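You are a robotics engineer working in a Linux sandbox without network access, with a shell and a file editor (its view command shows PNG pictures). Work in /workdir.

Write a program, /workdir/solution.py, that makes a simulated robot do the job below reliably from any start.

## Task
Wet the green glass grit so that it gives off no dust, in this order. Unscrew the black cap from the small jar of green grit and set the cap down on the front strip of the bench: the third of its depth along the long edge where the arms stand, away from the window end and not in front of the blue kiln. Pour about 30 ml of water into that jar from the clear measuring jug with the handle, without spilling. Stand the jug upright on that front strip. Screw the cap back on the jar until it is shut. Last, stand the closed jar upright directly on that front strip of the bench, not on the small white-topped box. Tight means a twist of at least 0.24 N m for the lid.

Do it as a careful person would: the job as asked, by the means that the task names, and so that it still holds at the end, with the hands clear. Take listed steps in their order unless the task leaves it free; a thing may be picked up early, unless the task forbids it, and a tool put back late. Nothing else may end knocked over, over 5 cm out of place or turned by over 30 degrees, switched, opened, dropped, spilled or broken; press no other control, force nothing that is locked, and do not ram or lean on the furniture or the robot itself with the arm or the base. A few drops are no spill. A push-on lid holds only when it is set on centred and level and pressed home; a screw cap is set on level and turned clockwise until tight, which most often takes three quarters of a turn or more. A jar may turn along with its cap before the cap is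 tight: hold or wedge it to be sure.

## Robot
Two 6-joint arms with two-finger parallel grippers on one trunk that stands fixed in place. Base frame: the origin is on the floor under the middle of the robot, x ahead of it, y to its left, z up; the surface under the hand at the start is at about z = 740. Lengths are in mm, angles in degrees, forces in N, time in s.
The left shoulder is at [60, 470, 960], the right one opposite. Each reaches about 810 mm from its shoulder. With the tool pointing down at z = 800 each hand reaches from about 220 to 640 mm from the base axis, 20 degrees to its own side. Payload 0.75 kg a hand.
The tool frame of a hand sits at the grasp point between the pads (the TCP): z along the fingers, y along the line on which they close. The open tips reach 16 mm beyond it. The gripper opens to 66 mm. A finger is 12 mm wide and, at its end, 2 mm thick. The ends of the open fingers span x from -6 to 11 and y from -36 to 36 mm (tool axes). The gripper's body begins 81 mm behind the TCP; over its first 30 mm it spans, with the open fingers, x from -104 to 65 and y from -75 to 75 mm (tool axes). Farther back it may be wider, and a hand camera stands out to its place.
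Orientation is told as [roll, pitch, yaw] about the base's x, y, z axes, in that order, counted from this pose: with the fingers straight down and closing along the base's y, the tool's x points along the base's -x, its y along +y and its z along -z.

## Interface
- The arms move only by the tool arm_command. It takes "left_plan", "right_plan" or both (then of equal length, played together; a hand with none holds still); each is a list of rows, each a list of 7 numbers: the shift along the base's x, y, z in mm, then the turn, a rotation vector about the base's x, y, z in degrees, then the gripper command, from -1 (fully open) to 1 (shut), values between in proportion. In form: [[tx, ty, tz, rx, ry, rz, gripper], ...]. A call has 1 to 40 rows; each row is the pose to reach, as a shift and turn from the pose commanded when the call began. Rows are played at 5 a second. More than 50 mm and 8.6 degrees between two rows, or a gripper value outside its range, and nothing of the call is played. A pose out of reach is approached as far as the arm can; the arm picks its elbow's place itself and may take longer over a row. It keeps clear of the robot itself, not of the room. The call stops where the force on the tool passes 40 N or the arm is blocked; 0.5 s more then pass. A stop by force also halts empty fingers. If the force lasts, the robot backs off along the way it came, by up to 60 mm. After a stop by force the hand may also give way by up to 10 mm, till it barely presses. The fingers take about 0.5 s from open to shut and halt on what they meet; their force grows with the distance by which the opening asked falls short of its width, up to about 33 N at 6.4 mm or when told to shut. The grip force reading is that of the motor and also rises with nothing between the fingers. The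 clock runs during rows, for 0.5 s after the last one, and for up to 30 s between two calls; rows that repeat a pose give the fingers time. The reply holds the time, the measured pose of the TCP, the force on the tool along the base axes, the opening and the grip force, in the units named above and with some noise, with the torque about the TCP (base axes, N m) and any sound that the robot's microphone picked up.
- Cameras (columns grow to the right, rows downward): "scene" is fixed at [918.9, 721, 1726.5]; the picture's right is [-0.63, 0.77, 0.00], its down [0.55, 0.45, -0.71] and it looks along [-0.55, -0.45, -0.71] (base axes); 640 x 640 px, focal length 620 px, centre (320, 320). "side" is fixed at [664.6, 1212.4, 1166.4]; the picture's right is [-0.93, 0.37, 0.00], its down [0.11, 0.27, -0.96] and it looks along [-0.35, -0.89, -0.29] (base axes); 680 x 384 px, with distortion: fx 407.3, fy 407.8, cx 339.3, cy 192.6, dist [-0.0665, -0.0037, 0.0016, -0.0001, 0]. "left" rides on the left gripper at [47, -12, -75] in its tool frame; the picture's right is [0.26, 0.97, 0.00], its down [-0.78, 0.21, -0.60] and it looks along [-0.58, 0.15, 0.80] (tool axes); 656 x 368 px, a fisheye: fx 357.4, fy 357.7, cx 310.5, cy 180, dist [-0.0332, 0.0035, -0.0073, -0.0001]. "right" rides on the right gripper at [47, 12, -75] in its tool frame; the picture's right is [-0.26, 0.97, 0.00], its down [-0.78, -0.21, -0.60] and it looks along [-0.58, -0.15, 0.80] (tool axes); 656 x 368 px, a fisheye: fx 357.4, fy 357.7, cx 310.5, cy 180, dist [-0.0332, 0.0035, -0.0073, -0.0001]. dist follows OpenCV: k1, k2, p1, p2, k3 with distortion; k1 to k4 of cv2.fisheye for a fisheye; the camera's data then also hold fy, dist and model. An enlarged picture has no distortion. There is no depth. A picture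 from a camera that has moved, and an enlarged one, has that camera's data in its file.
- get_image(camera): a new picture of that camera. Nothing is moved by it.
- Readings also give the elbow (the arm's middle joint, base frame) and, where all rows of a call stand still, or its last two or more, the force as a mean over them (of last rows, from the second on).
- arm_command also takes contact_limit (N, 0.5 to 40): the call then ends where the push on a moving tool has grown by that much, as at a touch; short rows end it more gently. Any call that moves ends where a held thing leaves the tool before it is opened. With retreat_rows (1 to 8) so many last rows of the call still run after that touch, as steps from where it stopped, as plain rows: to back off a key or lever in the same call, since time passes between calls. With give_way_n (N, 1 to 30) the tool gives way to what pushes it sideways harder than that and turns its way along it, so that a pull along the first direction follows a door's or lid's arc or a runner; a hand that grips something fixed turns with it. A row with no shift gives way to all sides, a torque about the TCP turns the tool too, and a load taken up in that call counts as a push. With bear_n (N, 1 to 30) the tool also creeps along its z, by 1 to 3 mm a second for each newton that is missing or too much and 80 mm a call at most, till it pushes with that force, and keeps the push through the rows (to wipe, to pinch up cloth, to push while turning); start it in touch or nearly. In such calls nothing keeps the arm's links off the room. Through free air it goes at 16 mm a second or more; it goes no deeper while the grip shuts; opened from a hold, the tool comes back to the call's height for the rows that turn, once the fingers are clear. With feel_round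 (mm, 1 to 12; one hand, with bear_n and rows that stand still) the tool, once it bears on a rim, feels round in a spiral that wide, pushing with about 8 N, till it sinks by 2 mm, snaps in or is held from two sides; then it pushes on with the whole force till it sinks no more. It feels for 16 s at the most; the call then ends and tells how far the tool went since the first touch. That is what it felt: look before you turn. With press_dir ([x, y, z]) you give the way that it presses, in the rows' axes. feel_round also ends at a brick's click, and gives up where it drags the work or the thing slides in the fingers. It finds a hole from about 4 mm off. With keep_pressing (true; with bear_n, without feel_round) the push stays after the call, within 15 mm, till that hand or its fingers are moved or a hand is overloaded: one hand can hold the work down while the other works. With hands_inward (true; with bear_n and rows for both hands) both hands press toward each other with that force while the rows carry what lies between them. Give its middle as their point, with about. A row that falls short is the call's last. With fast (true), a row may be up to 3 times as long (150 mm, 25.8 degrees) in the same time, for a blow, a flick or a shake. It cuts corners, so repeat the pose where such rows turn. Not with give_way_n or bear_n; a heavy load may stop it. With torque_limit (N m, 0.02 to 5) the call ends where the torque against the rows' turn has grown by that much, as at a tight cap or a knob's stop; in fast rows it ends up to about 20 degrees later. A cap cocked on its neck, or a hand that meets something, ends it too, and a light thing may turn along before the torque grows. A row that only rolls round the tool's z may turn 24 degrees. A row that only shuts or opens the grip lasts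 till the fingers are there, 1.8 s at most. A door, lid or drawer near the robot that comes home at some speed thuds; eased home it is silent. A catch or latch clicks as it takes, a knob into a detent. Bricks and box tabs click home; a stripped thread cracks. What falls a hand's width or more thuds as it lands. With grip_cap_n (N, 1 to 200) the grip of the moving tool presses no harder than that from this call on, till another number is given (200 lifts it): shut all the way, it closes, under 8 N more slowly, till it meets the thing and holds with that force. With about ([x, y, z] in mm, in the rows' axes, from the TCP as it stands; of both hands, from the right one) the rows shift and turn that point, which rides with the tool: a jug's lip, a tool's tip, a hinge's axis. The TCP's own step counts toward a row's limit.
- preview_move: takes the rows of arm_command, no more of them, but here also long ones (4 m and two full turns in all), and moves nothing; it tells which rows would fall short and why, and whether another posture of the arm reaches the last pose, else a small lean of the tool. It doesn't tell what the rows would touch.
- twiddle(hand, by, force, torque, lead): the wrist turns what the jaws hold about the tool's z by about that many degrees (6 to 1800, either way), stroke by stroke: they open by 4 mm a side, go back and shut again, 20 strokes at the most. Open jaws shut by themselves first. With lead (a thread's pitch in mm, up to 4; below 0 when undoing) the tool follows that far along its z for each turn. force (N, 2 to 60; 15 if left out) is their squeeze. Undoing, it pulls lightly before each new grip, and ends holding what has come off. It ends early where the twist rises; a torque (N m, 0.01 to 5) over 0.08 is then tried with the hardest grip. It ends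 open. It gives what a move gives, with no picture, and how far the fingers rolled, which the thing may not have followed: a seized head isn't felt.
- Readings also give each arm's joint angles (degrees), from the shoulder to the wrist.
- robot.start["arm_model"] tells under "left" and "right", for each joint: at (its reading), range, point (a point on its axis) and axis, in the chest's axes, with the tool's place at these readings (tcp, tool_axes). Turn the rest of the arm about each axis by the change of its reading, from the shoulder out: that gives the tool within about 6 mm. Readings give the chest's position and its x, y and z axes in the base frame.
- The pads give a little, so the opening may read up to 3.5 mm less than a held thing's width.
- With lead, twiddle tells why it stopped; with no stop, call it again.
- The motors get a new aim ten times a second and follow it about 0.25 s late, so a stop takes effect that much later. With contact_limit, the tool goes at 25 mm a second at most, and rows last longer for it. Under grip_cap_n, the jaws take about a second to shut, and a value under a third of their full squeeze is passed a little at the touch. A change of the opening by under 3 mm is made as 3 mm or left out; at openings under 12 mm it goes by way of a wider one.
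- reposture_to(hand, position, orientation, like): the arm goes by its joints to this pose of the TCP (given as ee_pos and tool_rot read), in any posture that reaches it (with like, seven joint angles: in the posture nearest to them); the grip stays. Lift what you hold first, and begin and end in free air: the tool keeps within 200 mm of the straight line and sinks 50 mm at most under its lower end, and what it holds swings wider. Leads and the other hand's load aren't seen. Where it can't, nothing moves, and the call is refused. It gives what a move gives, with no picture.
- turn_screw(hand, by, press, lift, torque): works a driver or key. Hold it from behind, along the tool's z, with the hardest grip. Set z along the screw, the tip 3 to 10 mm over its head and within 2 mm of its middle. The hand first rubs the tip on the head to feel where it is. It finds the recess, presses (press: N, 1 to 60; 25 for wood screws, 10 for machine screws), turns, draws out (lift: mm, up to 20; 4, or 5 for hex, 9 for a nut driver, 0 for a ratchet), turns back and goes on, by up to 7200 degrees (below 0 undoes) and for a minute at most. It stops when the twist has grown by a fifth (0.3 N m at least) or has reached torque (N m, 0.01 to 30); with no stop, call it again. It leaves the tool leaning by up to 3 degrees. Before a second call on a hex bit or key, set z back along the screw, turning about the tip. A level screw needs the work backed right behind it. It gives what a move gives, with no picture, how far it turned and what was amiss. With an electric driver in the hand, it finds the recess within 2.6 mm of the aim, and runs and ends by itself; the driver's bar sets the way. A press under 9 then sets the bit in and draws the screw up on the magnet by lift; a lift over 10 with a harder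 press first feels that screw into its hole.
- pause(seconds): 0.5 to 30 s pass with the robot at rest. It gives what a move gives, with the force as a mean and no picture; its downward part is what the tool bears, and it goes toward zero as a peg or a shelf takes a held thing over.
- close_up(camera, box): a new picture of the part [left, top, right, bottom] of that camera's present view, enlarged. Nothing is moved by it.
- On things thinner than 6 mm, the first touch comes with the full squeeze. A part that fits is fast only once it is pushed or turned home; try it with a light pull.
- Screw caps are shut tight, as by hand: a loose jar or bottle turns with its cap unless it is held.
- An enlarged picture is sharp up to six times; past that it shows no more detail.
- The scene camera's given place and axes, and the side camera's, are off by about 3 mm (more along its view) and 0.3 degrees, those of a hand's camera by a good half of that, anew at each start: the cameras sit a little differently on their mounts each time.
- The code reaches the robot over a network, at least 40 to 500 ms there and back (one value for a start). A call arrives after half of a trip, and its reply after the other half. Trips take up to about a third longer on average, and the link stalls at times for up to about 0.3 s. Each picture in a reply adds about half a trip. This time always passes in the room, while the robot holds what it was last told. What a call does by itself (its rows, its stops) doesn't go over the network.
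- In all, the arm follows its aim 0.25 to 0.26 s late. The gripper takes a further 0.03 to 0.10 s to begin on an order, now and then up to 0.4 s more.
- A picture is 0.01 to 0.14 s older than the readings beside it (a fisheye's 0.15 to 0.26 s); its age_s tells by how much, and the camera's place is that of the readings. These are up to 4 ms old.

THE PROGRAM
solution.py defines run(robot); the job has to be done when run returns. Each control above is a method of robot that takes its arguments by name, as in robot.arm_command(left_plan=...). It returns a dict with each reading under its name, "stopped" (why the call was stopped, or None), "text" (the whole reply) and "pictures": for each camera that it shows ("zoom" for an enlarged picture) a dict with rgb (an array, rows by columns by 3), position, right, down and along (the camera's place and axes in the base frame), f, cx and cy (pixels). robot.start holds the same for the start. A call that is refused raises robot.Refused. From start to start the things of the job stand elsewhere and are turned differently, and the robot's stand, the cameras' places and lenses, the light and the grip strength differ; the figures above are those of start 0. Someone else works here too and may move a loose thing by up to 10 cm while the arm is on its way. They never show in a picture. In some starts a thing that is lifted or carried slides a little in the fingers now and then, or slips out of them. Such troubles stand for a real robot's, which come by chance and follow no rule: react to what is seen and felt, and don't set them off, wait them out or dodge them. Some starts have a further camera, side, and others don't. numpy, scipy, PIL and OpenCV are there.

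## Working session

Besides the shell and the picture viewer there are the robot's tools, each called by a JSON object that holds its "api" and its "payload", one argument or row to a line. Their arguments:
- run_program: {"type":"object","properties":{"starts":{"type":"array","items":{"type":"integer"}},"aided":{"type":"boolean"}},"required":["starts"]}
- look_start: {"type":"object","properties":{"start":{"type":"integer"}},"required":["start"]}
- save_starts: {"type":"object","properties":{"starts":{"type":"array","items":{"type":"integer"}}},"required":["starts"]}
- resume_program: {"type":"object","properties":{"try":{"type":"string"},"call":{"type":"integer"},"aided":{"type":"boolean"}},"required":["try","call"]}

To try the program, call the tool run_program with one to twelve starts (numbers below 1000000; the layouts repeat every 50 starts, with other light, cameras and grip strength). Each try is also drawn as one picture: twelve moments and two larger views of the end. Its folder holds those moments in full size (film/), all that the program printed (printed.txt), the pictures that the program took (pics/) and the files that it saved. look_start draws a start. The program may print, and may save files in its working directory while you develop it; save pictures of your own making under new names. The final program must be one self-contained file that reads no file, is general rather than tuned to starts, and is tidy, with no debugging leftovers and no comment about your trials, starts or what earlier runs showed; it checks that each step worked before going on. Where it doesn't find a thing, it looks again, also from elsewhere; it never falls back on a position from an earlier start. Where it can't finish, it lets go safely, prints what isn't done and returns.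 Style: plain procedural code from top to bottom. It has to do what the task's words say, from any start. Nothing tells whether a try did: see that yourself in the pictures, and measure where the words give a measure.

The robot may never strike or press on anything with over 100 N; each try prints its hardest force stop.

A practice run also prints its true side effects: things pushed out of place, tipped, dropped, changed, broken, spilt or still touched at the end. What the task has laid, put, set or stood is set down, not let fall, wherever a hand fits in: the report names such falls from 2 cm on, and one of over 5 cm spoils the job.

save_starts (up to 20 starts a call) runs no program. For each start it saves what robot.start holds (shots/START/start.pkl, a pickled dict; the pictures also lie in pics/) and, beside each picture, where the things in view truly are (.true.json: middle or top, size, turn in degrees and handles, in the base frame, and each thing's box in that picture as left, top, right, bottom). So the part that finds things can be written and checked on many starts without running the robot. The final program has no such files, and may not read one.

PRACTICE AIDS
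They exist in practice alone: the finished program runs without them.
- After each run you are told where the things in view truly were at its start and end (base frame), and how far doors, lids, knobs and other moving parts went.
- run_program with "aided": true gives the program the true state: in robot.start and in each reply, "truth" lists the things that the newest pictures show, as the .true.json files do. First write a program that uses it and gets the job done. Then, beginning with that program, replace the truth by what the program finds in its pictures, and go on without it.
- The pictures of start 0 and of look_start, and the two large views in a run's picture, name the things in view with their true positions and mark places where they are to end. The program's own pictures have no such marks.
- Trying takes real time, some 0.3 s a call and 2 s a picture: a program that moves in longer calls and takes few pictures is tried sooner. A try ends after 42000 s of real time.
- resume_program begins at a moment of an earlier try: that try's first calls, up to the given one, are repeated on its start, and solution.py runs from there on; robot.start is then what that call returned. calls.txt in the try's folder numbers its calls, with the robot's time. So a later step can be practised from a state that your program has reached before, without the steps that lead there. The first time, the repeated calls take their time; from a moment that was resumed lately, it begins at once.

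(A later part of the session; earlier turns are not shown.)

```bash
cd /workdir; ls -R runs/003_start0 | head -60; cat runs/003_start0/calls.txt; head -c 5000 runs/003_start0/printed.txt | cut -c1-700
```

```text
runs/003_start0:
calls.txt
film
film.png
pics
printed.txt
solution.py

runs/003_start0/film:
00_0s.png
01_0s.png
02_0s.png
03_0s.png
04_0s.png
05_0s.png
06_4s.png
07_4s.png
08_4s.png
09_4s.png
10_4s.png
11_4s.png

runs/003_start0/pics:
000_left.json
000_left.png
000_right.json
000_right.png
000_scene.json
000_scene.png
000_side.json
000_side.png
001_zoom.json
001_zoom.png
002_zoom.json
002_zoom.png
003_zoom.json
003_zoom.png
004_zoom.json
004_zoom.png
005_zoom.json
005_zoom.png
009_left.json
009_left.png
1 0.1 s close_up
2 0.3 s close_up
3 0.5 s close_up
4 0.7 s close_up
5 0.9 s close_up
6 2.0 s arm_command
7 2.1 s preview_move
8 3.7 s pause
9 3.8 s get_image
/workdir/runs/003_start0 ['.link', 'solution.py', 'printed.txt', 'pics'] 3.13.15 (main, Aug  5 2026, 12:25:43) [GCC 15.3.0] 2
['Refused', 'start']
[{'name': 'green frit jar', 'centre': [380.0, -100.0, 842.0], 'size': [52.0, 52.0, 73.0], 'yaw': -90.0, 'tilt': 0, 'foot_top_z': [806.0, 879.0]}, {'name': 'lid', 'centre': [380.0, -100.0, 876.0], 'size': [44.0, 44.0, 13.0], 'yaw': -90.0, 'tilt': 0, 'foot_top_z': [869.0, 882.0]}, {'name': 'bench front strip', 'top': [400.0, 200.0, 740.0], 'size': [1100.0, 240.0], 'yaw': -90.0}, {'name': 'measuring jug', 'centre': [354.0, 216.0, 812.0], 'size': [173.0, 120.0, 145.0], 'yaw': -63.0, 'tilt': 0, 'foot_top_z': [740.0, 885.0], 'handles': [[391.0, 145.0, 820.0]]}, {'name': 'dark lens box', 'centre': [380.0, -100.0, 773.0], 'size': [170.0, 110.0, 66.0], 'yaw': -90.0, 'tilt': 0, 'foot_top_z': [740.0, 8
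10.67 times; it has an f, cx and cy of its own
{'position': array([ 918.9,  721. , 1726.5]), 'right': array([-0.6331,  0.774 ,  0.    ]), 'down': array([ 0.5465,  0.447 , -0.7082]), 'along': array([-0.5482, -0.4484, -0.706 ]), 'f': 6609.2, 'cx': 1830.4, 'cy': 500.3, 'age_s': 0.06, 'rgb': (640, 640, 3)}
dict_keys(['stopped', 'text', '10.67 times; it has an f, cx and cy of its own', 'truth', 'pictures'])
5.33 times; it has an f, cx and cy of its own
{'position': array([ 918.9,  721. , 1726.5]), 'right': array([-0.6331,  0.774 ,  0.    ]), 'down': array([ 0.5465,  0.447 , -0.7082]), 'along': array([-0.5482, -0.4484, -0.706 ]), 'f': 3304.6, 'cx': 412.8, 'cy': 3.7, 'age_s': 0.05, 'rgb': (640, 640, 3)}
dict_keys(['stopped', 'text', '5.33 times; it has an f, cx and cy of its own', 'truth', 'pictures'])
{'position': array([ 223.6,   92.1, 1161.1]), 'right': array([-0.2558,  0.9666,  0.0149]), 'down': array([0.7794, 0.1971, 0.5947]), 'along': array([ 0.5719,  0.1638, -0.8038]), 'f': 1018.2, 'cx': 1.2, 'cy': 554.8, 'age_s': 0.203, 'rgb': (656, 656, 3)}
{'position': array([ 222.7,  -94.3, 1163.4]), 'right': array([ 0.2554,  0.9668, -0.0085]), 'down': array([ 0.7771, -0.2   ,  0.5968]), 'along': array([ 0.5753, -0.159 , -0.8024]), 'f': 2423.0, 'cx': 7.4, 'cy': 791.1, 'age_s': 0.198, 'rgb': (656, 656, 3)}
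{'position': array([ 664.6, 1212.4, 1166.4]), 'right': array([-0.9302,  0.3671,  0.    ]), 'down': array([ 0.1074,  0.2722, -0.9562]), 'along': array([-0.351 , -0.8895, -0.2926]), 'f': 1645.0, 'cx': 509.7, 'cy': 172.6, 'age_s': 0.058, 'rgb': (385, 680, 3)}
t: 2.0
left_ee_pos: [270.0, 107.1, 1096.4]
left_tool_rot: [0.7, 0.3, 0.0]
left_wrist_force: [-8.7, 16.0, -11.1]
left_wrist_torque: [-0.38, -0.13, -0.02]
left_opening: 66.1
left_grip_force: 0.0
left_joint angles: [60.0, 13.5, 0.0, 65.3, -0.1, 102.0, 59.9]
left_elbow: [124.0, 358.8, 1237.9]
right_ee_pos: [269.6, -107.0, 1086.4]
right_tool_rot: [-0.5, 0.1, 0.0]
right_wrist_force: [0.0, -1.5, -1.3]
right_wrist_torque: [0.04, -0.19, -0.04]
right_opening: 66.1
right_grip_force: 0.0
right_joint angles: [60.1, 12.8, 0.0, 68.2, -0.1, 99.5, 60.0]
right_elbow: [121.9, -362.1, 1238.9]
left joints allow a turn about the tool's z of: [230.0, -110.0]
chest position: [0.2, 0.1, 960.0]
chest axes: [[1.0, 0.0, 0.0], [0.0, 1.0, 0.0], [0.0, 0.0, 1.0]] dict_keys(['stopped', 'text', 't', 'left_ee_pos', 'left_tool_rot', 'left_wrist_force', 'left_wrist_torque', 'left_opening', 'left_grip_force', 'left_joint angles', 'left_elbow', 'right_ee_pos', 'right_tool_rot', 'right_wrist_force', 'right_wrist_torque', 'right_opening', 'right_grip_force', 'right_joint angles', 'right_elbow', "left joints allow a turn about the tool's z of", 'chest position', 'chest axes', 'truth', 'pictures']) dict_keys([])
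every row is in reach dict_keys(['stopped', 'text', 'every row is in reach', 'truth', 'pictures'])
t: 3.7
left_ee_pos: [270.1, 106.9, 1096.8]
left_tool_rot: [0.7, 0.3, 0.0]
left_wrist_force: [-8.0, 13.8, -9.7]
left_mean force: [-8.41, 14.87, -10.79]
left_wrist_torque: [-0.33, -0.08, -0.02]
left_opening: 66.1
left_grip_force: 0.0
left_joint angles: [60.0, 13.5, 0.0, 65.2, -0.1, 102.0, 59.9]
left_elbow: [124.0, 358.8, 1237.9]
right_ee_pos: [269.5, -106.9, 1086.5]
right_tool_rot: [-0.5, 0.1, 0.0]
right_wrist_force: [-0.3, -2.2, -0.5]
right_mean force: [-0.79, -1.32, -1.31]
right_wrist_torque: [0.05, -0.13, -0.06]
right_opening: 66.1
right_grip_force: 0.1
right_joint angles: [60.1, 12.8, 0.0, 68.2, -0.1, 99.5, 60.0]
right_elbow: [121.9, -362.1, 1238.9]
chest position: [0.2, 0.1, 960.0]
chest axes: [[1.0, 0.0, 0.0], [0.0, 1.0, 0.0], [0.0, 0.0, 1.0]] dict_keys(['stopped', 'text', 't', 'left_ee_pos', 'left_tool_rot', 'left_wrist_force', 'left_mean force', 'left_wrist_torque', 'left_opening', 'left_grip_force', 'left_joint angles', 'left_elbow', 'right_ee_pos', 'right_tool
```

```bash
cd /workdir; python3 -c "
import cv2, numpy as np
ims=[cv2.resize(cv2.imread(f'runs/003_start0/pics/00{s}_zoom.png'),(640,640)) for s in (1,2,3,4)]
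cv2.imwrite('view/a.png',np.vstack([np.hstack(ims[:2]),np.hstack(ims[2:])]))
"
```

```text
(no output)
```

View /workdir/view/a.png

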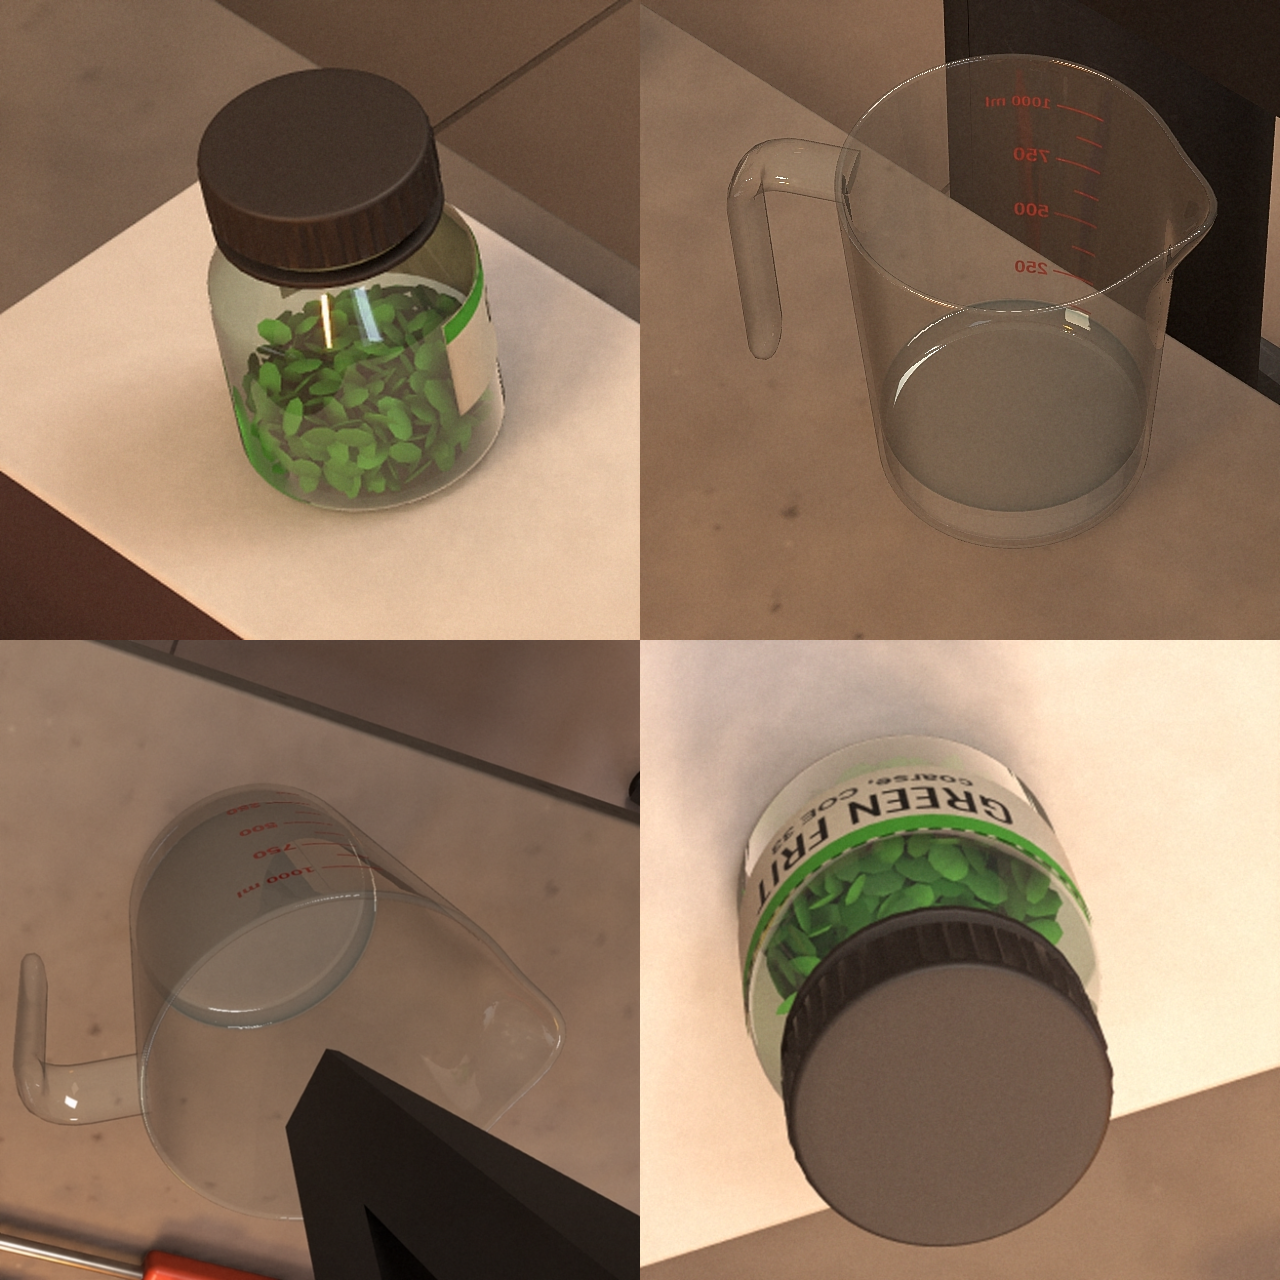

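View /workdir/runs/003_start0/pics/005_zoom.png

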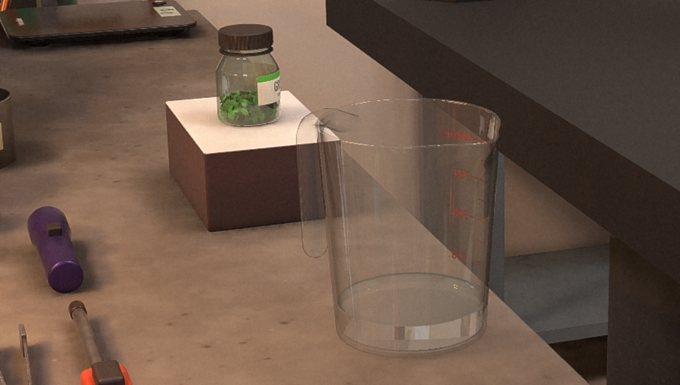

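```bash
cd /workdir; cat > lib.py <<'EOF'
import numpy as np, cv2
from scipy.spatial.transform import Rotation as Rot
from scipy.optimize import least_squares
R0=np.diag([-1.,1.,-1.])
def rv(v): return Rot.from_rotvec(np.asarray(v,float),degrees=True).as_matrix()
def vr(R): return Rot.from_matrix(R).as_rotvec(degrees=True)
def pose(r,h): return np.array(r[h+'_ee_pos'],float), Rot.from_euler('xyz',r[h+'_tool_rot'],degrees=True).as_matrix()@R0
def rpy(R): return Rot.from_matrix(R@R0).as_euler('xyz',degrees=True)
def axes(p): return np.array([p['right'],p['down'],p['along']],float)
def proj(p,P):
    d=(np.asarray(P,float)-p['position'])@axes(p).T
    x,y,z=d[...,0],d[...,1],d[...,2]
    m=p.get('model')
    if m=='fisheye':
        r=np.hypot(x,y)+1e-9; t=np.arctan2(r,z); k=p['dist']
        td=t*(1+k[0]*t**2+k[1]*t**4+k[2]*t**6+k[3]*t**8); a,b=x*td/r,y*td/r
    else:
        a,b=x/z,y/z
        if m=='radial':
            k=p['dist']; r2=a*a+b*b; g=1+k[0]*r2+k[1]*r2*r2+k[4]*r2**3
            a,b=a*g+2*k[2]*a*b+k[3]*(r2+2*a*a), b*g+k[2]*(r2+2*b*b)+2*k[3]*a*b
    return np.stack([p['cx']+p['f']*a,p['cy']+p.get('fy',p['f'])*b],-1)
def ray(p,uv):
    uv=np.asarray(uv,float); a=(uv[...,0]-p['cx'])/p['f']; b=(uv[...,1]-p['cy'])/p.get('fy',p['f'])
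    m=p.get('model')
    if m=='fisheye':
        td=np.hypot(a,b)+1e-9; t=td.copy(); k=p['dist']
        for _ in range(8): t=td/(1+k[0]*t**2+k[1]*t**4+k[2]*t**6+k[3]*t**8)
        d=np.stack([a/td*np.sin(t),b/td*np.sin(t),np.cos(t)],-1)
    else:
        if m=='radial':
            k=p['dist']; a0,b0=a,b
            for _ in range(8):
                r2=a*a+b*b; g=1+k[0]*r2+k[1]*r2*r2+k[4]*r2**3
                a,b=(a0-2*k[2]*a*b-k[3]*(r2+2*a*a))/g,(b0-k[2]*(r2+2*b*b)-2*k[3]*a*b)/g
        d=np.stack([a,b,np.ones_like(a)],-1)
    d=d@axes(p); return d/np.linalg.norm(d,axis=-1,keepdims=True)
def hit(p,uv,z):
    d=ray(p,uv); return p['position']+d*((z-p['position'][2])/d[...,2])[...,None]
def fk(M,q,links=False):
    R=np.eye(3); t=np.zeros(3); pts=[]
    for a,c,q0,q1 in zip(M['axis'],M['point'],M['at'],q):
        c=np.array(c); pts.append(R@c+t)
        if not np.any(a): continue
        a=np.array(a)/np.linalg.norm(a); Q=rv(a*(q1-q0)); t=t+R@(c-Q@c); R=R@Q
    P=R@M['tcp']+t+[0,0,960]; T=R@np.array(M['tool_axes']).T
    return (P,T,np.array(pts)+[0,0,960]) if links else (P,T)
def ik(M,P,R,q0=None):
    idx=[0,1,3,4,5,6]; q0=np.array(M['at'] if q0 is None else q0,float); rg=np.array(M['range'])[idx]
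    def full(x): q=np.zeros(7); q[idx]=x; return q
    def f(x):
        p,T=fk(M,full(x)); return np.r_[p-P,3*vr(T@R.T)]
    s=least_squares(f,np.clip(q0[idx],rg[:,0]+.1,rg[:,1]-.1),bounds=(rg[:,0],rg[:,1]))
    return full(s.x),np.linalg.norm(s.fun)
def tool(head,down,roll=0):
    """heading of the fingers, their dip below level, roll about them (0: camera below/behind)"""
    return rv([0,0,head])@rv([0,down-90,0])@R0@rv([0,0,roll])
def loadpic(path):
    import json
    p=json.load(open(path[:-4]+'.json'))
    for k in ('position','right','down','along','dist'):
        if k in p: p[k]=np.array(p[k],float)
    p['rgb']=cv2.imread(path)[...,::-1].copy(); return p
def montage(ims,cols,path,size=None):
    ims=[cv2.imread(i) if isinstance(i,str) else i for i in ims]
    if size: ims=[cv2.resize(i,None,fx=size/i.shape[1],fy=size/i.shape[1],interpolation=cv2.INTER_AREA if size<i.shape[1] else cv2.INTER_CUBIC) for i in ims]
    w=max(i.shape[1] for i in ims); rows=[]
    for k in range(0,len(ims),cols):
        row=ims[k:k+cols]; h=max(i.shape[0] for i in row); o=np.zeros((h,w*cols,3),np.uint8)
        for j,i in enumerate(row): o[:i.shape[0],j*w:j*w+i.shape[1]]=i if i.ndim==3 else i[...,None]
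        rows.append(o)
    cv2.imwrite(path,np.vstack(rows))
EOF
python3 -c "
from lib import *
import pickle,json
np.set_printoptions(precision=1,suppress=True,linewidth=200)
for s in range(0,24):
    d=pickle.load(open(f'shots/{s}/start.pkl','rb'))
    out=[]
    for c in ('scene','right','left'):
        p=d['pictures'][c]
        for t in json.load(open(f'shots/{s}/pics/000_{c}.true.json'))['things']:
            if t['name']=='lid' and 'box' in t:
                b=t['box']; 
                C=np.array(t['centre'])+np.array([[i,j,k] for i in(-22,22) for j in (-22,22) for k in (-6.5,6.5)])
                uv=proj(p,C); m=(uv.min(0)+uv.max(0))/2
                out.append((c,np.degrees((np.array([b[0]+b[2],b[1]+b[3]])/2-m)/p['f']),np.array([b[2]-b[0],b[3]-b[1]])-(uv.max(0)-uv.min(0))))
    print(s,*[f'{c} {e} {w}' for c,e,w in out])
"

```

```text
0 scene [ 0.3 -0.2] [-8.9 -6.1] right [0.8 0.8] [ -8.6 -10.7] left [ 1.5 -1.9] [ 3.1 -8.3]
1 scene [0.2 0.3] [-3.7 -4. ] right [-0.   0.7] [-7.4 -7.9] left [ 0.2 -6.4] [ -1.3 -16.1]
2 scene [ 0.  -0.3] [-7.6 -4.6] scene [-0.  -0.3] [-8.6 -5.3] right [-0.5  1.1] [-7.3 -8.6] right [-0.4  1.1] [-2.7 -4.5] right [-0.4  1.1] [ 0.5 -5.1] left [ 3.8 -2. ] [ 5.  -3.5] left [ 1.9 -0.8] [-1.4 -5.4]
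3 scene [0.1 0.3] [-4.8 -3.8] scene [0.2 0.2] [-5.1 -3.6] right [ 1.3 -0.6] [-1.8 -9.6] right [2.3 0.5] [-0.5 -5. ]
4 scene [-0.2  0.1] [-9.6 -6.6] right [0.1 1.2] [-7.6 -7.6]
5 scene [ 0.1 -0.2] [-8.2 -4.3] scene [ 0.2 -0.2] [-10.6  -5.5] scene [ 0.2 -0.2] [-10.9  -6. ] right [-0.9 -1.6] [0.9 2.6] right [-0.7 -1.8] [-2.2 -5.6] left [-1.5  0.6] [10.9 11. ] left [-0.5  1.2] [-2.9 -4.8]
6 scene [-0.1 -0. ] [-8.5 -6.4] right [1.9 1.4] [-6.8 -7. ] left [ 2.  -0.8] [  2.4 -15.2]
7 scene [0.2 0.3] [-5.3 -4.3] right [ 3.5 -2.9] [-4.3 -7.2] left [-1.9 -5.8] [-13.2 -33. ]
8 scene [-0.1 -0.2] [-2.4 -3. ] right [-2.4 -0.5] [-10.2  -9.3] left [ 0.5 -1.1] [ -0.9 -16.2]
9 scene [ 0.  -0.1] [-6.6 -5.3] scene [-0.  -0.1] [-5.2 -6.2] scene [ 0.  -0.1] [-6.2 -5.6] right [1.8 0.6] [-8.9 -9.6] right [0.9 1.1] [-3.6 -5.7] right [1.  1.1] [-1.3 -5.5] left [ 0.  -1.7] [6.5 6.6] left [ 0.9 -1.1] [-12.2  -7.5]
10 scene [-0.1  0.1] [-8.4 -6.8] right [-4.1  7.9] [ -9.4 -11.7] left [0.4 2.2] [8.8 9.1]
11 scene [-0.4 -0.1] [-7.6 -1.9] scene [-0.5 -0.1] [-10.3  -2.9] scene [-0.5 -0. ] [-9.9 -2.7] right [-1.6  0.6] [-11.2 -11.8] right [-1.7  0.2] [-5.1 -4.6] right [-1.7  0.1] [-1.3 -4.6] left [0.3 0.2] [5.9 5.1] left [0.8 0.9] [-10.7  -5.1]
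12 scene [ 0.3 -0.1] [-3.7 -2. ] right [-2.6  0.7] [-10.9 -11.5] left [-1.1 -1.2] [4.3 1.8]
13 scene [ 0.2 -0.3] [-9.3 -6.2] scene [ 0.1 -0.3] [-9.3 -8.2] right [-1.9 -1.2] [-7.  -8.6] right [-2.2 -1.4] [-3.4 -4.2] left [ 1.  -0.2] [16.7 18.4]
14 scene [0.1 0.1] [-5.  -3.4] scene [0.1 0.1] [-4.  -4.2] right [ 0.3 -1.9] [-3.2 -6.1] right [ 0.  -1.7] [-0.4 -5.9] left [-1.2  1.8] [ 4.1 -5.9]
15 scene [ 0.1 -0. ] [-5.6 -2.7] scene [ 0.1 -0.1] [-6.4 -2.6] right [ 1.5 -1. ] [-4.4 -6. ] right [-0.9 -0.6] [-2.5 -5.3] left [ 0.7 -3.7] [9.2 6.2]
16 scene [-0.2  0.3] [-0.6 -2.2] right [ 1.3 -1. ] [-6.6 -7.7] left [0.3 2.8] [6.9 8.3]
17 scene [-0.4  0.1] [-5.9 -1.1] scene [-0.4  0.2] [-6.3 -0.5] scene [-0.4  0.1] [-6.3 -1. ] right [-1.2 -1.5] [ -8.6 -10.5] right [-3.  -1.7] [-4.6 -6.8] right [-3.1 -1.1] [-0.3 -5.6] left [2.6 2. ] [7.  4.4] left [3.1 1.6] [-1.3 -5.5]
18 scene [-0.3  0.2] [-6.6 -0.8] scene [-0.3  0.3] [-9.9 -1.1] scene [-0.3  0.3] [-7.8 -2. ] right [ 1.3 -3.8] [-5.7 -8.8] right [ 0.2 -3.7] [-3.  -4.5] right [ 0.3 -3.3] [-0.7 -5.2] left [2.3 0.5] [5.4 2.7] left [ 2.8 -0. ] [-2.3 -6.1]
19 scene [ 0.2 -0.1] [-9.  -6.8] right [1.1 1.1] [-6.8 -6.9] left [ 3.4 -0.7] [ 1.8 -7.8]
20 scene [-0.1  0.2] [-2.4 -1.6] scene [-0.1  0.2] [-0.2 -1.7] scene [-0.1  0.2] [-1.  -2.7] right [-1.7 -3.8] [6.2 8.8] right [-0.4 -3.2] [-14.4  -9. ] left [3.4 1. ] [ 3.7 -2.3] left [3.3 1.2] [-1.6 -5.9]
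21 scene [-0.   0.2] [-2.5 -2.4] right [ 2.1 -1.6] [-3.2 -4.8]
22 scene [-0.   0.1] [-7.  -4.4] right [1.7 0.8] [-10.1  -9.4]
23 scene [-0.   0.1] [-13.6 -12.5] scene [-0.   0.1] [-12.7 -13.4] right [2.7 1. ] [-6.6 -8.1] right [1.8 1.7] [-0.2 -4.2] left [ 1.6 -1.2] [5.5 0.8]
```

```bash
cd /workdir; cat >> lib.py <<'EOF'
class Bot:
    def __init__(s,robot):
        s.robot=robot; s.r=robot.start; s.grip={'left':-1,'right':-1}; s.log=[]
        s.cmd={h:pose(s.r,h) for h in ('left','right')}
    def pose(s,h): return pose(s.r,h)
    def shift(s,h,d=(0,0,0),turn=(0,0,0),step=30,dstep=6,hold=0,grip=None,ease=True,**kw):
        if grip is not None: s.grip[h]=grip
        d=np.array(d,float); turn=np.array(turn,float)
        n=int(max(1,np.ceil(np.linalg.norm(d)/step),np.ceil(np.linalg.norm(turn)/dstep)))
        if n>40-hold:
            s.shift(h,d/2,turn/2,step,dstep,0,**kw); return s.shift(h,d/2,turn/2,step,dstep,hold,**kw)
        rows=[[*map(float,d*k/n),*map(float,turn*k/n),s.grip[h]] for k in range(1,n+1)]
        s.r=s.robot.arm_command(**{h+'_plan':rows+[rows[-1]]*hold},**kw)
        s.cmd[h]=(s.cmd[h][0]+d,rv(turn)@s.cmd[h][1])
        if s.r['stopped']: print('STOP',s.r['stopped'])
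        return s.r
    def go(s,h,P,R,fix=1,tol=1.0,**kw):
        for i in range(fix+1):
            p,T=s.pose(h); d=np.array(P)-p; t=vr(R@T.T)
            if i and np.linalg.norm(d)<tol and np.linalg.norm(t)<.5: break
            s.shift(h,d,t,**kw)
            p,T=s.pose(h)
            print(h,i,'err',np.round(p-P,1),np.round(vr(T@R.T),1),'sag',np.round(p-s.cmd[h][0],1),np.round(vr(T@s.cmd[h][1].T),1),'q',s.r[h+'_joint angles'],'F',s.r[h+'_wrist_force'])
            if s.r['stopped']: break
    def pic(s,c,tag=None):
        r=s.robot.get_image(camera=c); p=r['pictures'][c]; s.log.append((tag,c,p,{k:v for k,v in s.r.items() if k not in('pictures','truth')},r.get('truth'))); return p
    def zoom(s,c,P,half,tag=None):
        p=s.last(c); u,v=proj(p,P); h=half*p['f']/np.linalg.norm(np.array(P)-p['position'])
        H,W=p['rgb'].shape[:2]
        r=s.robot.close_up(camera=c,box=[float(max(0,u-h)),float(max(0,v-h)),float(min(W,u+h)),float(min(H,v+h))]); z=r['pictures']['zoom']
        s.log.append((tag,c+'_zoom',z,{k:v for k,v in s.r.items() if k not in('pictures','truth')},r.get('truth'))); return z
    def last(s,c):
        p=dict(s.robot.start['pictures'][c]) if c in s.robot.start['pictures'] else None
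        if c in('left','right'):
            P,R=s.pose(c); k=1 if c=='right' else -1
            A=np.array([[-.2588*k,.9659,0],[-.7766,-.2081*k,-.5946],[-.5743,-.1539*k,.8040]])@R.T
            p.update(position=P+R@[47,12*k,-75],right=A[0],down=A[1],along=A[2])
        return p
    def save(s,name='log.pkl'):
        import pickle; pickle.dump((s.robot.start,s.log),open(name,'wb'))
EOF
cat > solution.py <<'EOF'
import sys; sys.path.insert(0,'/workdir')
from lib import *
def run(robot):
    b=Bot(robot)
    T={t['name']:t for t in robot.start['truth']}
    J=np.array(T['green frit jar']['centre'])
    def look(h,head,down,roll,dist,off=(0,0,0)):
        R=tool(head,down,roll); k=1 if h=='right' else -1
        a=R@np.array([-.68,-.17*k,.71])
        P=J+[0,0,-30]+off-a*dist-R@[47,12*k,-75]
        b.go(h,P,R)
        b.pic(h,'cal')
    home={h:b.pose(h) for h in ('left','right')}
    b.pic('right','cal')
    b.zoom('scene',home['left'][0]+[0,0,80],170); b.zoom('side',home['left'][0]+[0,0,80],170)
    b.go('left',[350,300,1100],home['left'][1])
    for a in [(0,110,0,330),(45,110,0,300),(90,110,0,300),(90,90,0,300),(90,70,0,330),(45,70,0,300),(45,45,0,300),(45,45,90,300),(45,45,150,330),(45,90,180,330),(45,90,90,330),(45,90,0,330)]:
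        look('right',*a)
    b.go('right',[300,-400,1100],home['right'][1])
    for a in [(0,110,0,330),(-45,110,0,300),(-90,110,0,300),(-90,90,0,300),(-90,70,0,330),(-45,70,0,300),(-45,90,-90,330),(-45,90,-170,330),(-45,90,-90,330),(-45,90,0,330)]:
        look('left',*a)
    b.save()
EOF
```

```text
(no output)
```

{"api": "run_program", "payload": {
  "starts": [0,7],
  "aided": true
}}

```text
start 0: the program ran to its end; ended at 77 s after 73 calls; force stops 0; side effects: none; picture: runs/004_start0/film.png
truly, at the start (base frame, mm): green frit jar middle [380.0, -100.0, 842.0], turned -90.0 degrees; lid middle [380.0, -100.0, 876.0], turned -90.0 degrees; bench front strip top [400.0, 200.0, 740.0], turned -90.0 degrees; measuring jug middle [354.0, 216.0, 812.0], turned -63.0 degrees; dark lens box middle [380.0, -100.0, 773.0], turned -90.0 degrees; ultraviolet lamp slider middle [555.0, 21.0, 769.0], slid to -0.0 (shut 0.0, open 8.0); ultraviolet hand lamp middle [555.0, 23.0, 754.0], turned -90.0 degrees
truly, at the end (base frame, mm): green frit jar middle [380.0, -100.0, 842.0], turned -90.0 degrees; lid middle [380.0, -100.0, 876.0], turned -90.0 degrees; bench front strip top [400.0, 200.0, 740.0], turned -90.0 degrees; measuring jug middle [354.0, 216.0, 812.0], turned -63.0 degrees; dark lens box middle [380.0, -100.0, 773.0], turned -90.0 degrees; ultraviolet lamp slider middle [555.0, 21.0, 769.0], slid to -0.0 (shut 0.0, open 8.0); ultraviolet hand lamp middle [555.0, 23.0, 754.0], turned -90.0 degrees; kiln door middle [660.0, -534.0, 918.0], turned to 0.0 degrees (shut 0.0, open 92.0)
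truly, parts that move: ultraviolet lamp slider slides from 0 (shut) to 8 (open) mm: -0 at the start, -0 to -0 on the way, -0 at the end; lighter button slides from 0 (shut) to 6 (open) mm: -0 at the start, -0 to -0 on the way, -0 at the end; tweezer arm turns from 0 (shut) to 5 (open) degrees: -0 at the start, -0 to -0 on the way, -0 at the end; kiln rod flap turns from 0 (shut) to 120 (open) degrees: -0 at the start, -0 to -0 on the way, -0 at the end; kiln door turns from 0 (shut) to 92 (open) degrees: 0 at the start, 0 to 0 on the way, 0 at the end; top drawer slides from 0 (shut) to 290 (open) mm: 0 at the start, 0 to 0 on the way, 0 at the end
4.  -6.  85.3] sag [ 45.3 478.1 186.5] [-40.  -20.6 170.9] q [58.7, 50.0, 0.0, 16.7, 12.0, 122.0, 59.9] F [8.5, -14.3, 2.5]
left 1 err [-44.8  14.   35.9] [-4.1 -5.8 84.6] sag [  0.5 492.1 222.5] [ 25.8  -4.9 -96.6] q [58.7, 50.0, 0.0, 16.8, 12.0, 122.0, 59.2] F [8.4, -11.3, 1.7]
left 0 err [-3.7  3.3 -1.5] [ 0.7  3.4 -0.5] sag [ -3.2 495.4 221. ] [ -7.1 -45.1 -87.8] q [55.0, 31.1, 0.0, 66.2, 2.3, 85.3, -35.8] F [14.0, -21.1, 2.1]
left 1 err [0.1 0.1 0. ] [-0.2 -0.1 -0.6] sag [ -3.1 495.5 221. ] [ -1.8 -46.5 -88. ] q [55.7, 30.0, 0.0, 67.7, 0.0, 82.2, -34.9] F [15.1, -20.0, 2.4]
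left 0 err [-0.5  1.3  5.7] [-0.1 -0.2  0.5] sag [ -3.6 496.8 226.6] [ -1.1 -73.7 -66.6] q [45.5, 13.5, 0.0, 105.1, 18.5, 48.1, -55.0] F [10.0, -11.3, -2.1]
left 1 err [-0.8  1.1  5.6] [-0.6 -0.3  0.6] sag [ -4.4 497.9 232.2] [ -1.8 -74.1 -65.8] q [45.4, 13.3, 0.0, 105.5, 19.0, 47.5, -55.3] F [1.3, -1.2, 0.6]
left 0 err [-0.7  2.9  3.4] [ 0.8 -1.2 -0.4] sag [ -5.1 500.8 235.6] [ 51.1 -54.8 -67. ] q [76.0, 20.1, 0.0, 98.2, -15.9, 45.8, 39.9] F [-2.7, 15.0, 0.0]
left 1 err [-1.4 -0.3 -0.3] [ 0.2 -0.5 -0. ] sag [ -6.6 500.5 235.4] [ 50.5 -55.7 -67.3] q [75.9, 20.8, 0.0, 97.9, -15.1, 45.1, 40.0] F [-4.8, 14.5, 1.1]
left 0 err [-40.3 144.2 -48.9] [  0.8 -13.  -49.7] sag [-46.9 644.7 186.5] [  64.5    4.2 -128.2] q [75.7, 60.7, 0.0, 17.3, -10.2, 94.4, 69.2] F [-4.2, 17.7, -1.6]
left 1 err [-40.  144.1 -49. ] [  0.7 -13.1 -49.7] sag [-87.  788.8 137.5] [-48.5 -28.1 162.2] q [75.6, 61.0, 0.0, 16.7, -10.2, 94.6, 69.2] F [-5.3, 16.4, -0.9]
left 0 err [-270.5  107.8  -48.7] [  10.2  -11.5 -128. ] sag [-357.4  896.7   88.8] [ 13.4 -30.1  44.8] q [75.4, 61.5, 0.0, 15.6, -9.9, 95.2, 70.2] F [-3.6, 14.2, -0.5]
left 1 err [-270.5  107.8  -48.9] [  10.2  -11.6 -127.7] sag [-627.9 1004.5   39.9] [ 47.1  -6.7 -79.4] q [75.4, 61.6, 0.0, 15.5, -9.8, 95.2, 70.4] F [-0.2, -1.3, 2.9]
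left 0 err [-38.2 144.5 -49.1] [  0.3 -12.8 -47.7] sag [-666.2 1149.    -9.2] [  42.4    3.8 -129.6] q [75.3, 61.5, 0.0, 15.6, -9.8, 95.2, 70.8] F [-2.5, 10.4, 0.4]
left 1 err [-38.1 144.5 -49.1] [  0.3 -12.8 -47.7] sag [-704.3 1293.5  -58.3] [-28.  -17.5 175. ] q [75.3, 61.5, 0.0, 15.6, -9.8, 95.2, 70.8] F [-2.5, 9.0, 0.2]
left 0 err [  3.1  -4.7 -12.3] [1.3 0.9 0.7] sag [-701.2 1288.9  -70.6] [-14.7 -31.  175.1] q [70.7, 33.3, 0.0, 60.4, 0.5, 87.9, 26.3] F [8.5, -24.1, 2.8]
left 1 err [ 1.6  2.  -0.3] [0.6 0.4 0.4] sag [-699.5 1290.9  -70.9] [-17.1 -27.7 175.8] q [70.7, 30.8, 0.0, 62.4, 0.3, 87.5, 26.0] F [9.2, -23.7, 3.9]

start 7: the program ran to its end; ended at 81 s after 73 calls; force stops 0; side effects: none; picture: runs/004_start7/film.png
truly, at the start (base frame, mm): green frit jar middle [430.0, -100.0, 842.0], turned -90.0 degrees; lid middle [430.0, -100.0, 876.0], turned -90.0 degrees; bench front strip top [450.0, 200.0, 740.0], turned -90.0 degrees; measuring jug middle [388.0, 182.0, 812.0], turned 4.0 degrees; dark lens box middle [430.0, -100.0, 773.0], turned -90.0 degrees
truly, at the end (base frame, mm): green frit jar middle [430.0, -100.0, 842.0], turned -90.0 degrees; lid middle [430.0, -100.0, 876.0], turned -90.0 degrees; bench front strip top [450.0, 200.0, 740.0], turned -90.0 degrees; measuring jug middle [388.0, 182.0, 812.0], turned 4.0 degrees; dark lens box middle [430.0, -100.0, 773.0], turned -90.0 degrees; ultraviolet hand lamp middle [605.0, 23.0, 754.0], turned -90.0 degrees; lid middle [685.0, -95.0, 810.0], turned -90.0 degrees
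truly, parts that move: lighter button slides from 0 (shut) to 6 (open) mm: -0 at the start, -0 to -0 on the way, -0 at the end; ultraviolet lamp slider slides from 0 (shut) to 8 (open) mm: -0 at the start, -0 to -0 on the way, -0 at the end; kiln door turns from 0 (shut) to 92 (open) degrees: 0 at the start, 0 to 0 on the way, 0 at the end; kiln rod flap turns from 0 (shut) to 120 (open) degrees: -0 at the start, -0 to -0 on the way, -0 at the end; top drawer slides from 0 (shut) to 290 (open) mm: 0 at the start, 0 to 0 on the way, 0 at the end; tweezer arm turns from 0 (shut) to 5 (open) degrees: -0 at the start, -0 to -0 on the way, -0 at the end
51.7 576.1 227.4] [  47.5   22.5 -171.3] q [55.0, 49.7, 0.0, 13.8, 10.9, 123.6, 58.5] F [-0.3, 1.6, 1.6]
left 1 err [-64.9  34.7  53. ] [-6.4 -6.6 86.5] sag [-116.6  610.8  280.5] [ 28.7  -6.6 -89.7] q [55.0, 49.8, 0.0, 13.2, 10.9, 124.1, 57.3] F [-4.9, 5.2, -0.5]
left 0 err [ -4.1  -0.2 -19.7] [ 1.7  2.6 -0.1] sag [-120.7  610.6  260.8] [ -6.1 -43.3 -82.2] q [51.3, 39.8, 0.0, 54.5, 0.9, 88.7, -38.8] F [19.1, -24.5, 2.0]
left 1 err [-0.7  0.3 -2.5] [ 0.4  0.5 -0.2] sag [-121.4  610.9  258.3] [ -2.5 -45.  -81.4] q [51.3, 37.8, 0.0, 54.7, 0.1, 88.1, -39.0] F [14.9, -19.2, 1.9]
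left 0 err [ 0.6 -1.9  9.5] [-0.5 -0.5  0.3] sag [-120.8  609.   267.7] [ -1.6 -71.2 -60.1] q [40.8, 19.6, 0.0, 95.0, 18.9, 52.8, -58.9] F [14.3, -13.4, -2.4]
left 1 err [-0.4  0.7  6.4] [-1.  -0.4  0.2] sag [-121.2  609.7  274.1] [ -2.8 -71.6 -59.9] q [40.5, 19.4, 0.0, 96.2, 19.9, 51.9, -60.1] F [10.6, -9.9, 1.1]
left 0 err [2.4 6.3 6.4] [ 1.  -1.3  0. ] sag [-118.8  616.   280.5] [ 49.  -53.  -61.3] q [69.3, 22.2, 0.0, 94.2, -13.3, 46.5, 31.7] F [-5.7, 16.2, -1.6]
left 1 err [ 0.1  1.  -0.5] [ 0.4 -0.3  0.4] sag [-118.8  617.   280.1] [ 48.2 -53.9 -61.2] q [69.3, 23.3, 0.0, 93.8, -12.0, 45.5, 31.7] F [-5.0, 14.8, 1.2]
left 0 err [-40.2 155.3 -51.8] [  0.5 -13.6 -53. ] sag [-159.   772.3  228.3] [  64.4    0.5 -124.2] q [70.6, 62.6, 0.0, 14.1, -9.5, 94.1, 60.9] F [-3.2, 11.0, 1.4]
left 1 err [-40.7 155.2 -51.7] [  0.6 -13.6 -52.6] sag [-199.8  927.5  176.6] [-49.9 -26.6 163. ] q [70.7, 63.0, 0.0, 13.3, -9.5, 94.5, 61.3] F [-1.0, 6.4, 2.1]
left 0 err [-272.9  118.5  -51.7] [  11.2  -12.3 -131.8] sag [-472.6 1046.1  124.9] [ 13.  -30.4  42.1] q [70.7, 63.1, 0.0, 13.2, -9.5, 94.6, 61.6] F [0.7, 4.1, 2.3]
left 1 err [-273.2  118.5  -52.1] [  10.8  -12.2 -131.1] sag [-745.8 1164.6   72.8] [ 48.4  -6.2 -85.3] q [70.7, 63.1, 0.0, 13.1, -9.3, 94.7, 62.4] F [-2.0, 1.5, 2.7]
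left 0 err [-41.3 155.4 -53.2] [  0.4 -13.2 -51.4] sag [-787.2 1320.    19.6] [  42.9    6.8 -139.1] q [70.7, 63.2, 0.0, 13.1, -9.3, 94.7, 62.6] F [0.0, -2.2, 1.8]
left 1 err [-41.3 155.4 -53.6] [  0.4 -13.2 -51.4] sag [-828.5 1475.4  -34. ] [-22.  -21.  162.6] q [70.7, 63.2, 0.0, 13.1, -9.3, 94.7, 62.6] F [0.2, -1.0, 3.3]
left 0 err [  1.5  -3.6 -15.8] [1.2 1.1 0.7] sag [-827.  1471.9  -49.8] [-11.6 -36.6 161.3] q [65.7, 37.7, 0.0, 53.4, 0.5, 90.5, 21.3] F [11.5, -27.0, 3.2]
left 1 err [0.9 1.2 0.9] [0.2 0.2 0.3] sag [-826.  1473.1  -48.9] [-14.6 -33.4 162. ] q [65.7, 35.2, 0.0, 54.6, 0.1, 90.5, 21.0] F [12.1, -25.7, 4.0]
```

```bash
cd /workdir; head -32 runs/004_start0/printed.txt | cut -c1-190; python3 -c "
from lib import *
import glob
f=sorted(glob.glob('runs/004_start0/pics/*_right.png'))[1:]
montage(f[:12],3,'view/a.png',size=520)
montage(sorted(glob.glob('runs/004_start0/pics/*_zoom.png')),2,'view/b.png')
"
```

```text
left 0 err [ 3.1 -1.7 -5.2] [ 0.1  1.  -0. ] sag [ 3.1 -1.7 -5.2] [ 0.1  1.  -0. ] q [30.3, -2.4, 0.0, 86.2, 0.1, 97.8, 30.3] F [13.8, -8.3, 8.9]
left 1 err [0.5 1.1 0.9] [-0.4  0.1  0. ] sag [ 3.6 -0.6 -4.3] [-0.3  1.1 -0. ] q [30.2, -3.6, 0.0, 86.4, 0.0, 97.8, 30.1] F [12.3, -5.6, 4.4]
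right 0 err [-2.9 -0.8  3.7] [-0.  -0.7 -0.2] sag [-3.  -0.7  3.8] [-0.  -0.7 -0.2] q [56.7, 28.2, 0.0, 58.2, 16.6, 103.8, 59.4] F [-12.0, -17.3, -8.4]
right 1 err [ 0.5 -0.3 -1. ] [ 0.   0.2 -0.3] sag [-2.5 -1.   2.9] [-0.  -0.5 -0.5] q [56.1, 29.2, 0.0, 57.7, 17.3, 104.0, 59.0] F [-12.8, -16.9, -7.1]
right 0 err [  0.5   2.3 -11.2] [-1.4  1.9 -0.1] sag [-1.9  1.3 -8.3] [-1.   1.5 -0.6] q [54.0, 23.5, 0.0, 74.6, 4.0, 103.9, 9.3] F [11.8, 16.4, 2.4]
right 1 err [ 0.9 -1.6  0. ] [-0.   0.3  0.2] sag [-1.  -0.4 -8.3] [-1.   1.8 -0.4] q [54.0, 21.2, 0.0, 75.6, 3.2, 103.2, 8.9] F [12.4, 15.9, 1.8]
right 0 err [-0.4  0.1  1.5] [ 0.9  1.9 -0.3] sag [-1.4 -0.2 -6.8] [-1.1  2.5 -0.6] q [49.4, 17.0, 0.0, 81.4, -10.9, 97.4, -40.6] F [11.7, 15.1, 2.5]
right 1 err [ 1.9 -1.5 -0.1] [-0.1  0.4  0.3] sag [ 0.5 -1.7 -6.8] [-1.2  2.8 -0.5] q [49.9, 16.9, 0.0, 82.1, -12.7, 96.7, -40.2] F [12.2, 14.0, 2.4]
right 0 err [-4.3  0.7  5.9] [ 0.1 -0.4 -0.3] sag [-3.8 -1.  -0.9] [-1.1  2.4  0.2] q [37.8, 1.3, 0.0, 108.8, -0.2, 69.5, -51.8] F [10.9, 9.0, 1.0]
right 1 err [-1.7 -0.7  5.2] [ 0.9 -0.6 -0.4] sag [-5.5 -1.7  4.3] [-0.2  1.8 -0.2] q [37.0, 1.2, 0.0, 109.1, 0.4, 68.7, -52.8] F [-1.7, 0.5, 1.8]
right 0 err [ 2.6  1.6 -3.4] [-0.   0.7  0.3] sag [-2.9 -0.1  0.8] [-0.2  2.4  0.8] q [16.3, -1.7, 0.0, 127.8, 25.0, 51.7, -89.2] F [10.8, 3.7, -1.5]
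right 1 err [-0.2 -0.3 -1.4] [ 0.4  0.3 -0.1] sag [-3.1 -0.4 -0.6] [0.2 2.7 0.7] q [15.9, -2.9, 0.0, 128.8, 25.4, 51.4, -89.5] F [12.4, 4.1, -1.4]
right 0 err [ 0.5 -4.9  4.8] [-1.1 -1.3 -0.5] sag [-2.6 -5.3  4.2] [0.9 0.5 0.2] q [64.1, -11.5, 0.0, 139.7, -14.5, 34.2, 30.0] F [-3.4, -9.9, -1.7]
right 1 err [-1.4 -1.3 -1. ] [-1.  -0.1  0.2] sag [-4.1 -6.6  3.3] [-0.   0.4  0.4] q [63.8, -10.1, 0.0, 139.5, -12.5, 33.0, 27.9] F [-6.7, -8.4, 1.8]
right 0 err [ 7.7  9.1 46.6] [-7.5  8.5 -0.1] sag [ 3.6  2.5 49.9] [-7.6  8.8  0.4] q [67.3, -5.0, 0.0, 152.4, -85.7, 11.8, 104.9] F [0.1, 0.6, 2.6]
right 1 err [ 7.5  8.7 46.3] [-7.6  8.3  0.2] sag [11.1 11.3 96.2] [-15.3  17.    0.5] q [67.3, -5.0, 0.0, 152.5, -86.2, 11.7, 105.1] F [0.5, 1.0, 3.0]
right 0 err [-1.3 -2.2 -4.8] [-0.8  0.1 -0. ] sag [ 9.8  9.  91.5] [11.7 11.  15.8] q [80.0, 6.6, 0.0, 119.3, -58.7, 28.3, 171.7] F [-0.4, -12.0, 1.1]
right 1 err [-1.1  0.1 -2.6] [-0.4  0.1 -0.2] sag [ 8.7  9.1 88.9] [11.3 10.9 15.8] q [80.0, 6.6, 0.0, 118.9, -58.9, 28.3, 172.1] F [-4.1, -9.9, -0.1]
right 0 err [-0.5  4.6 -5.9] [-2.4 -2.1  2.3] sag [ 8.2 13.7 83.1] [16.7 -9.9 10.5] q [59.2, 4.2, 0.0, 99.3, -19.2, 34.1, 172.4] F [-2.4, -7.4, -4.7]
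right 1 err [ 2.9  0.8 -7.1] [-0.8  1.   0.1] sag [11.2 14.5 76. ] [16.  -9.9  9.5] q [58.0, 4.2, 0.0, 99.1, -15.6, 34.6, 172.4] F [0.8, -1.1, -7.4]
right 0 err [-80.6 -25.1  44.3] [ 10.2 -18.4  12.3] sag [-69.5 -10.5 120.3] [ 25.3 -32.4  17.1] q [49.7, 35.7, 0.0, 48.0, -5.2, 75.9, 172.6] F [-16.3, -19.5, -8.3]
right 1 err [-61.9 -18.2  34.8] [  8.  -14.6  10.2] sag [-131.4  -28.7  155.1] [ 32.5 -48.2  25.9] q [48.4, 49.4, 0.0, 23.5, -4.1, 90.9, 172.5] F [-16.2, -18.8, -8.9]
right 0 err [  9.4 -10.    1. ] [ 0.4  0.9 -6.4] sag [-122.   -38.7  156.1] [52.3 27.9 18.7] q [65.2, 56.5, 0.0, 14.8, 1.1, 108.6, 116.8] F [-3.6, -9.6, 0.1]
right 1 err [  7.   -9.3 -11.3] [-0.8  1.  -5.2] sag [-115.1  -48.1  144.8] [49.4 32.5 13.9] q [65.5, 56.8, 0.0, 16.8, 0.8, 107.6, 115.9] F [-0.5, -3.4, -3.3]
right 0 err [-1.4  3.7  9.9] [-1.2  2.9  0.2] sag [-116.5  -44.4  154.7] [-37.5  48.9  15.9] q [58.8, -3.1, 0.0, 108.9, 1.9, 76.8, 13.1] F [5.7, 12.3, 2.0]
right 1 err [ 0.7 -1.6 -0.1] [0.1 0.4 0.2] sag [-115.7  -46.   154.6] [-38.2  49.   15.3] q [58.9, -4.7, 0.0, 112.8, 0.4, 72.1, 13.5] F [8.1, 11.3, 2.4]
right 0 err [0.9 1.8 2.5] [-0.3 -0.6  0.2] sag [-114.8  -44.2  157.1] [ 7.4 61.3 14.5] q [17.3, -20.0, 0.0, 102.4, -1.0, 97.4, 17.0] F [-1.3, 1.1, -7.5]
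right 1 err [ 1.5 -0.4  2.7] [-0.1 -0.6 -0. ] sag [-113.3  -44.6  159.8] [ 7.6 60.6 14.7] q [16.6, -20.0, 0.0, 102.3, -0.7, 97.5, 16.5] F [8.6, 3.4, 5.3]
left 0 err [ 30.3 161.8  32.2] [ 0.1 -8.3  0.4] sag [ 31.5 162.   30.4] [-0.3 -7.8  0.4] q [58.4, 48.2, 0.0, 15.1, 11.8, 122.4, 64.6] F [-5.9, 9.2, -2.9]
left 1 err [ 29.2 160.4  27.5] [ 0.6 -7.9  0.2] sag [ 60.7 322.4  58. ] [  0.3 -15.7   0.6] q [58.5, 48.8, 0.0, 15.1, 11.9, 122.4, 64.7] F [0.9, -1.7, 2.4]
left 0 err [14.2 72.2 54.8] [-2.7 -7.5 44.5] sag [ 75.  394.6 112.8] [ -8.7 -22.5  44.7] q [58.6, 49.2, 0.0, 14.1, 12.2, 122.9, 64.3] F [-5.4, 8.8, -1.6]
left 1 err [15.  69.5 37.7] [-1.2 -6.8 43.2] sag [ 90.  464.2 150.5] [-15.9 -27.3  87.4] q [58.6, 50.1, 0.0, 16.2, 12.3, 121.8, 62.8] F [8.3, -13.4, 2.1]
```

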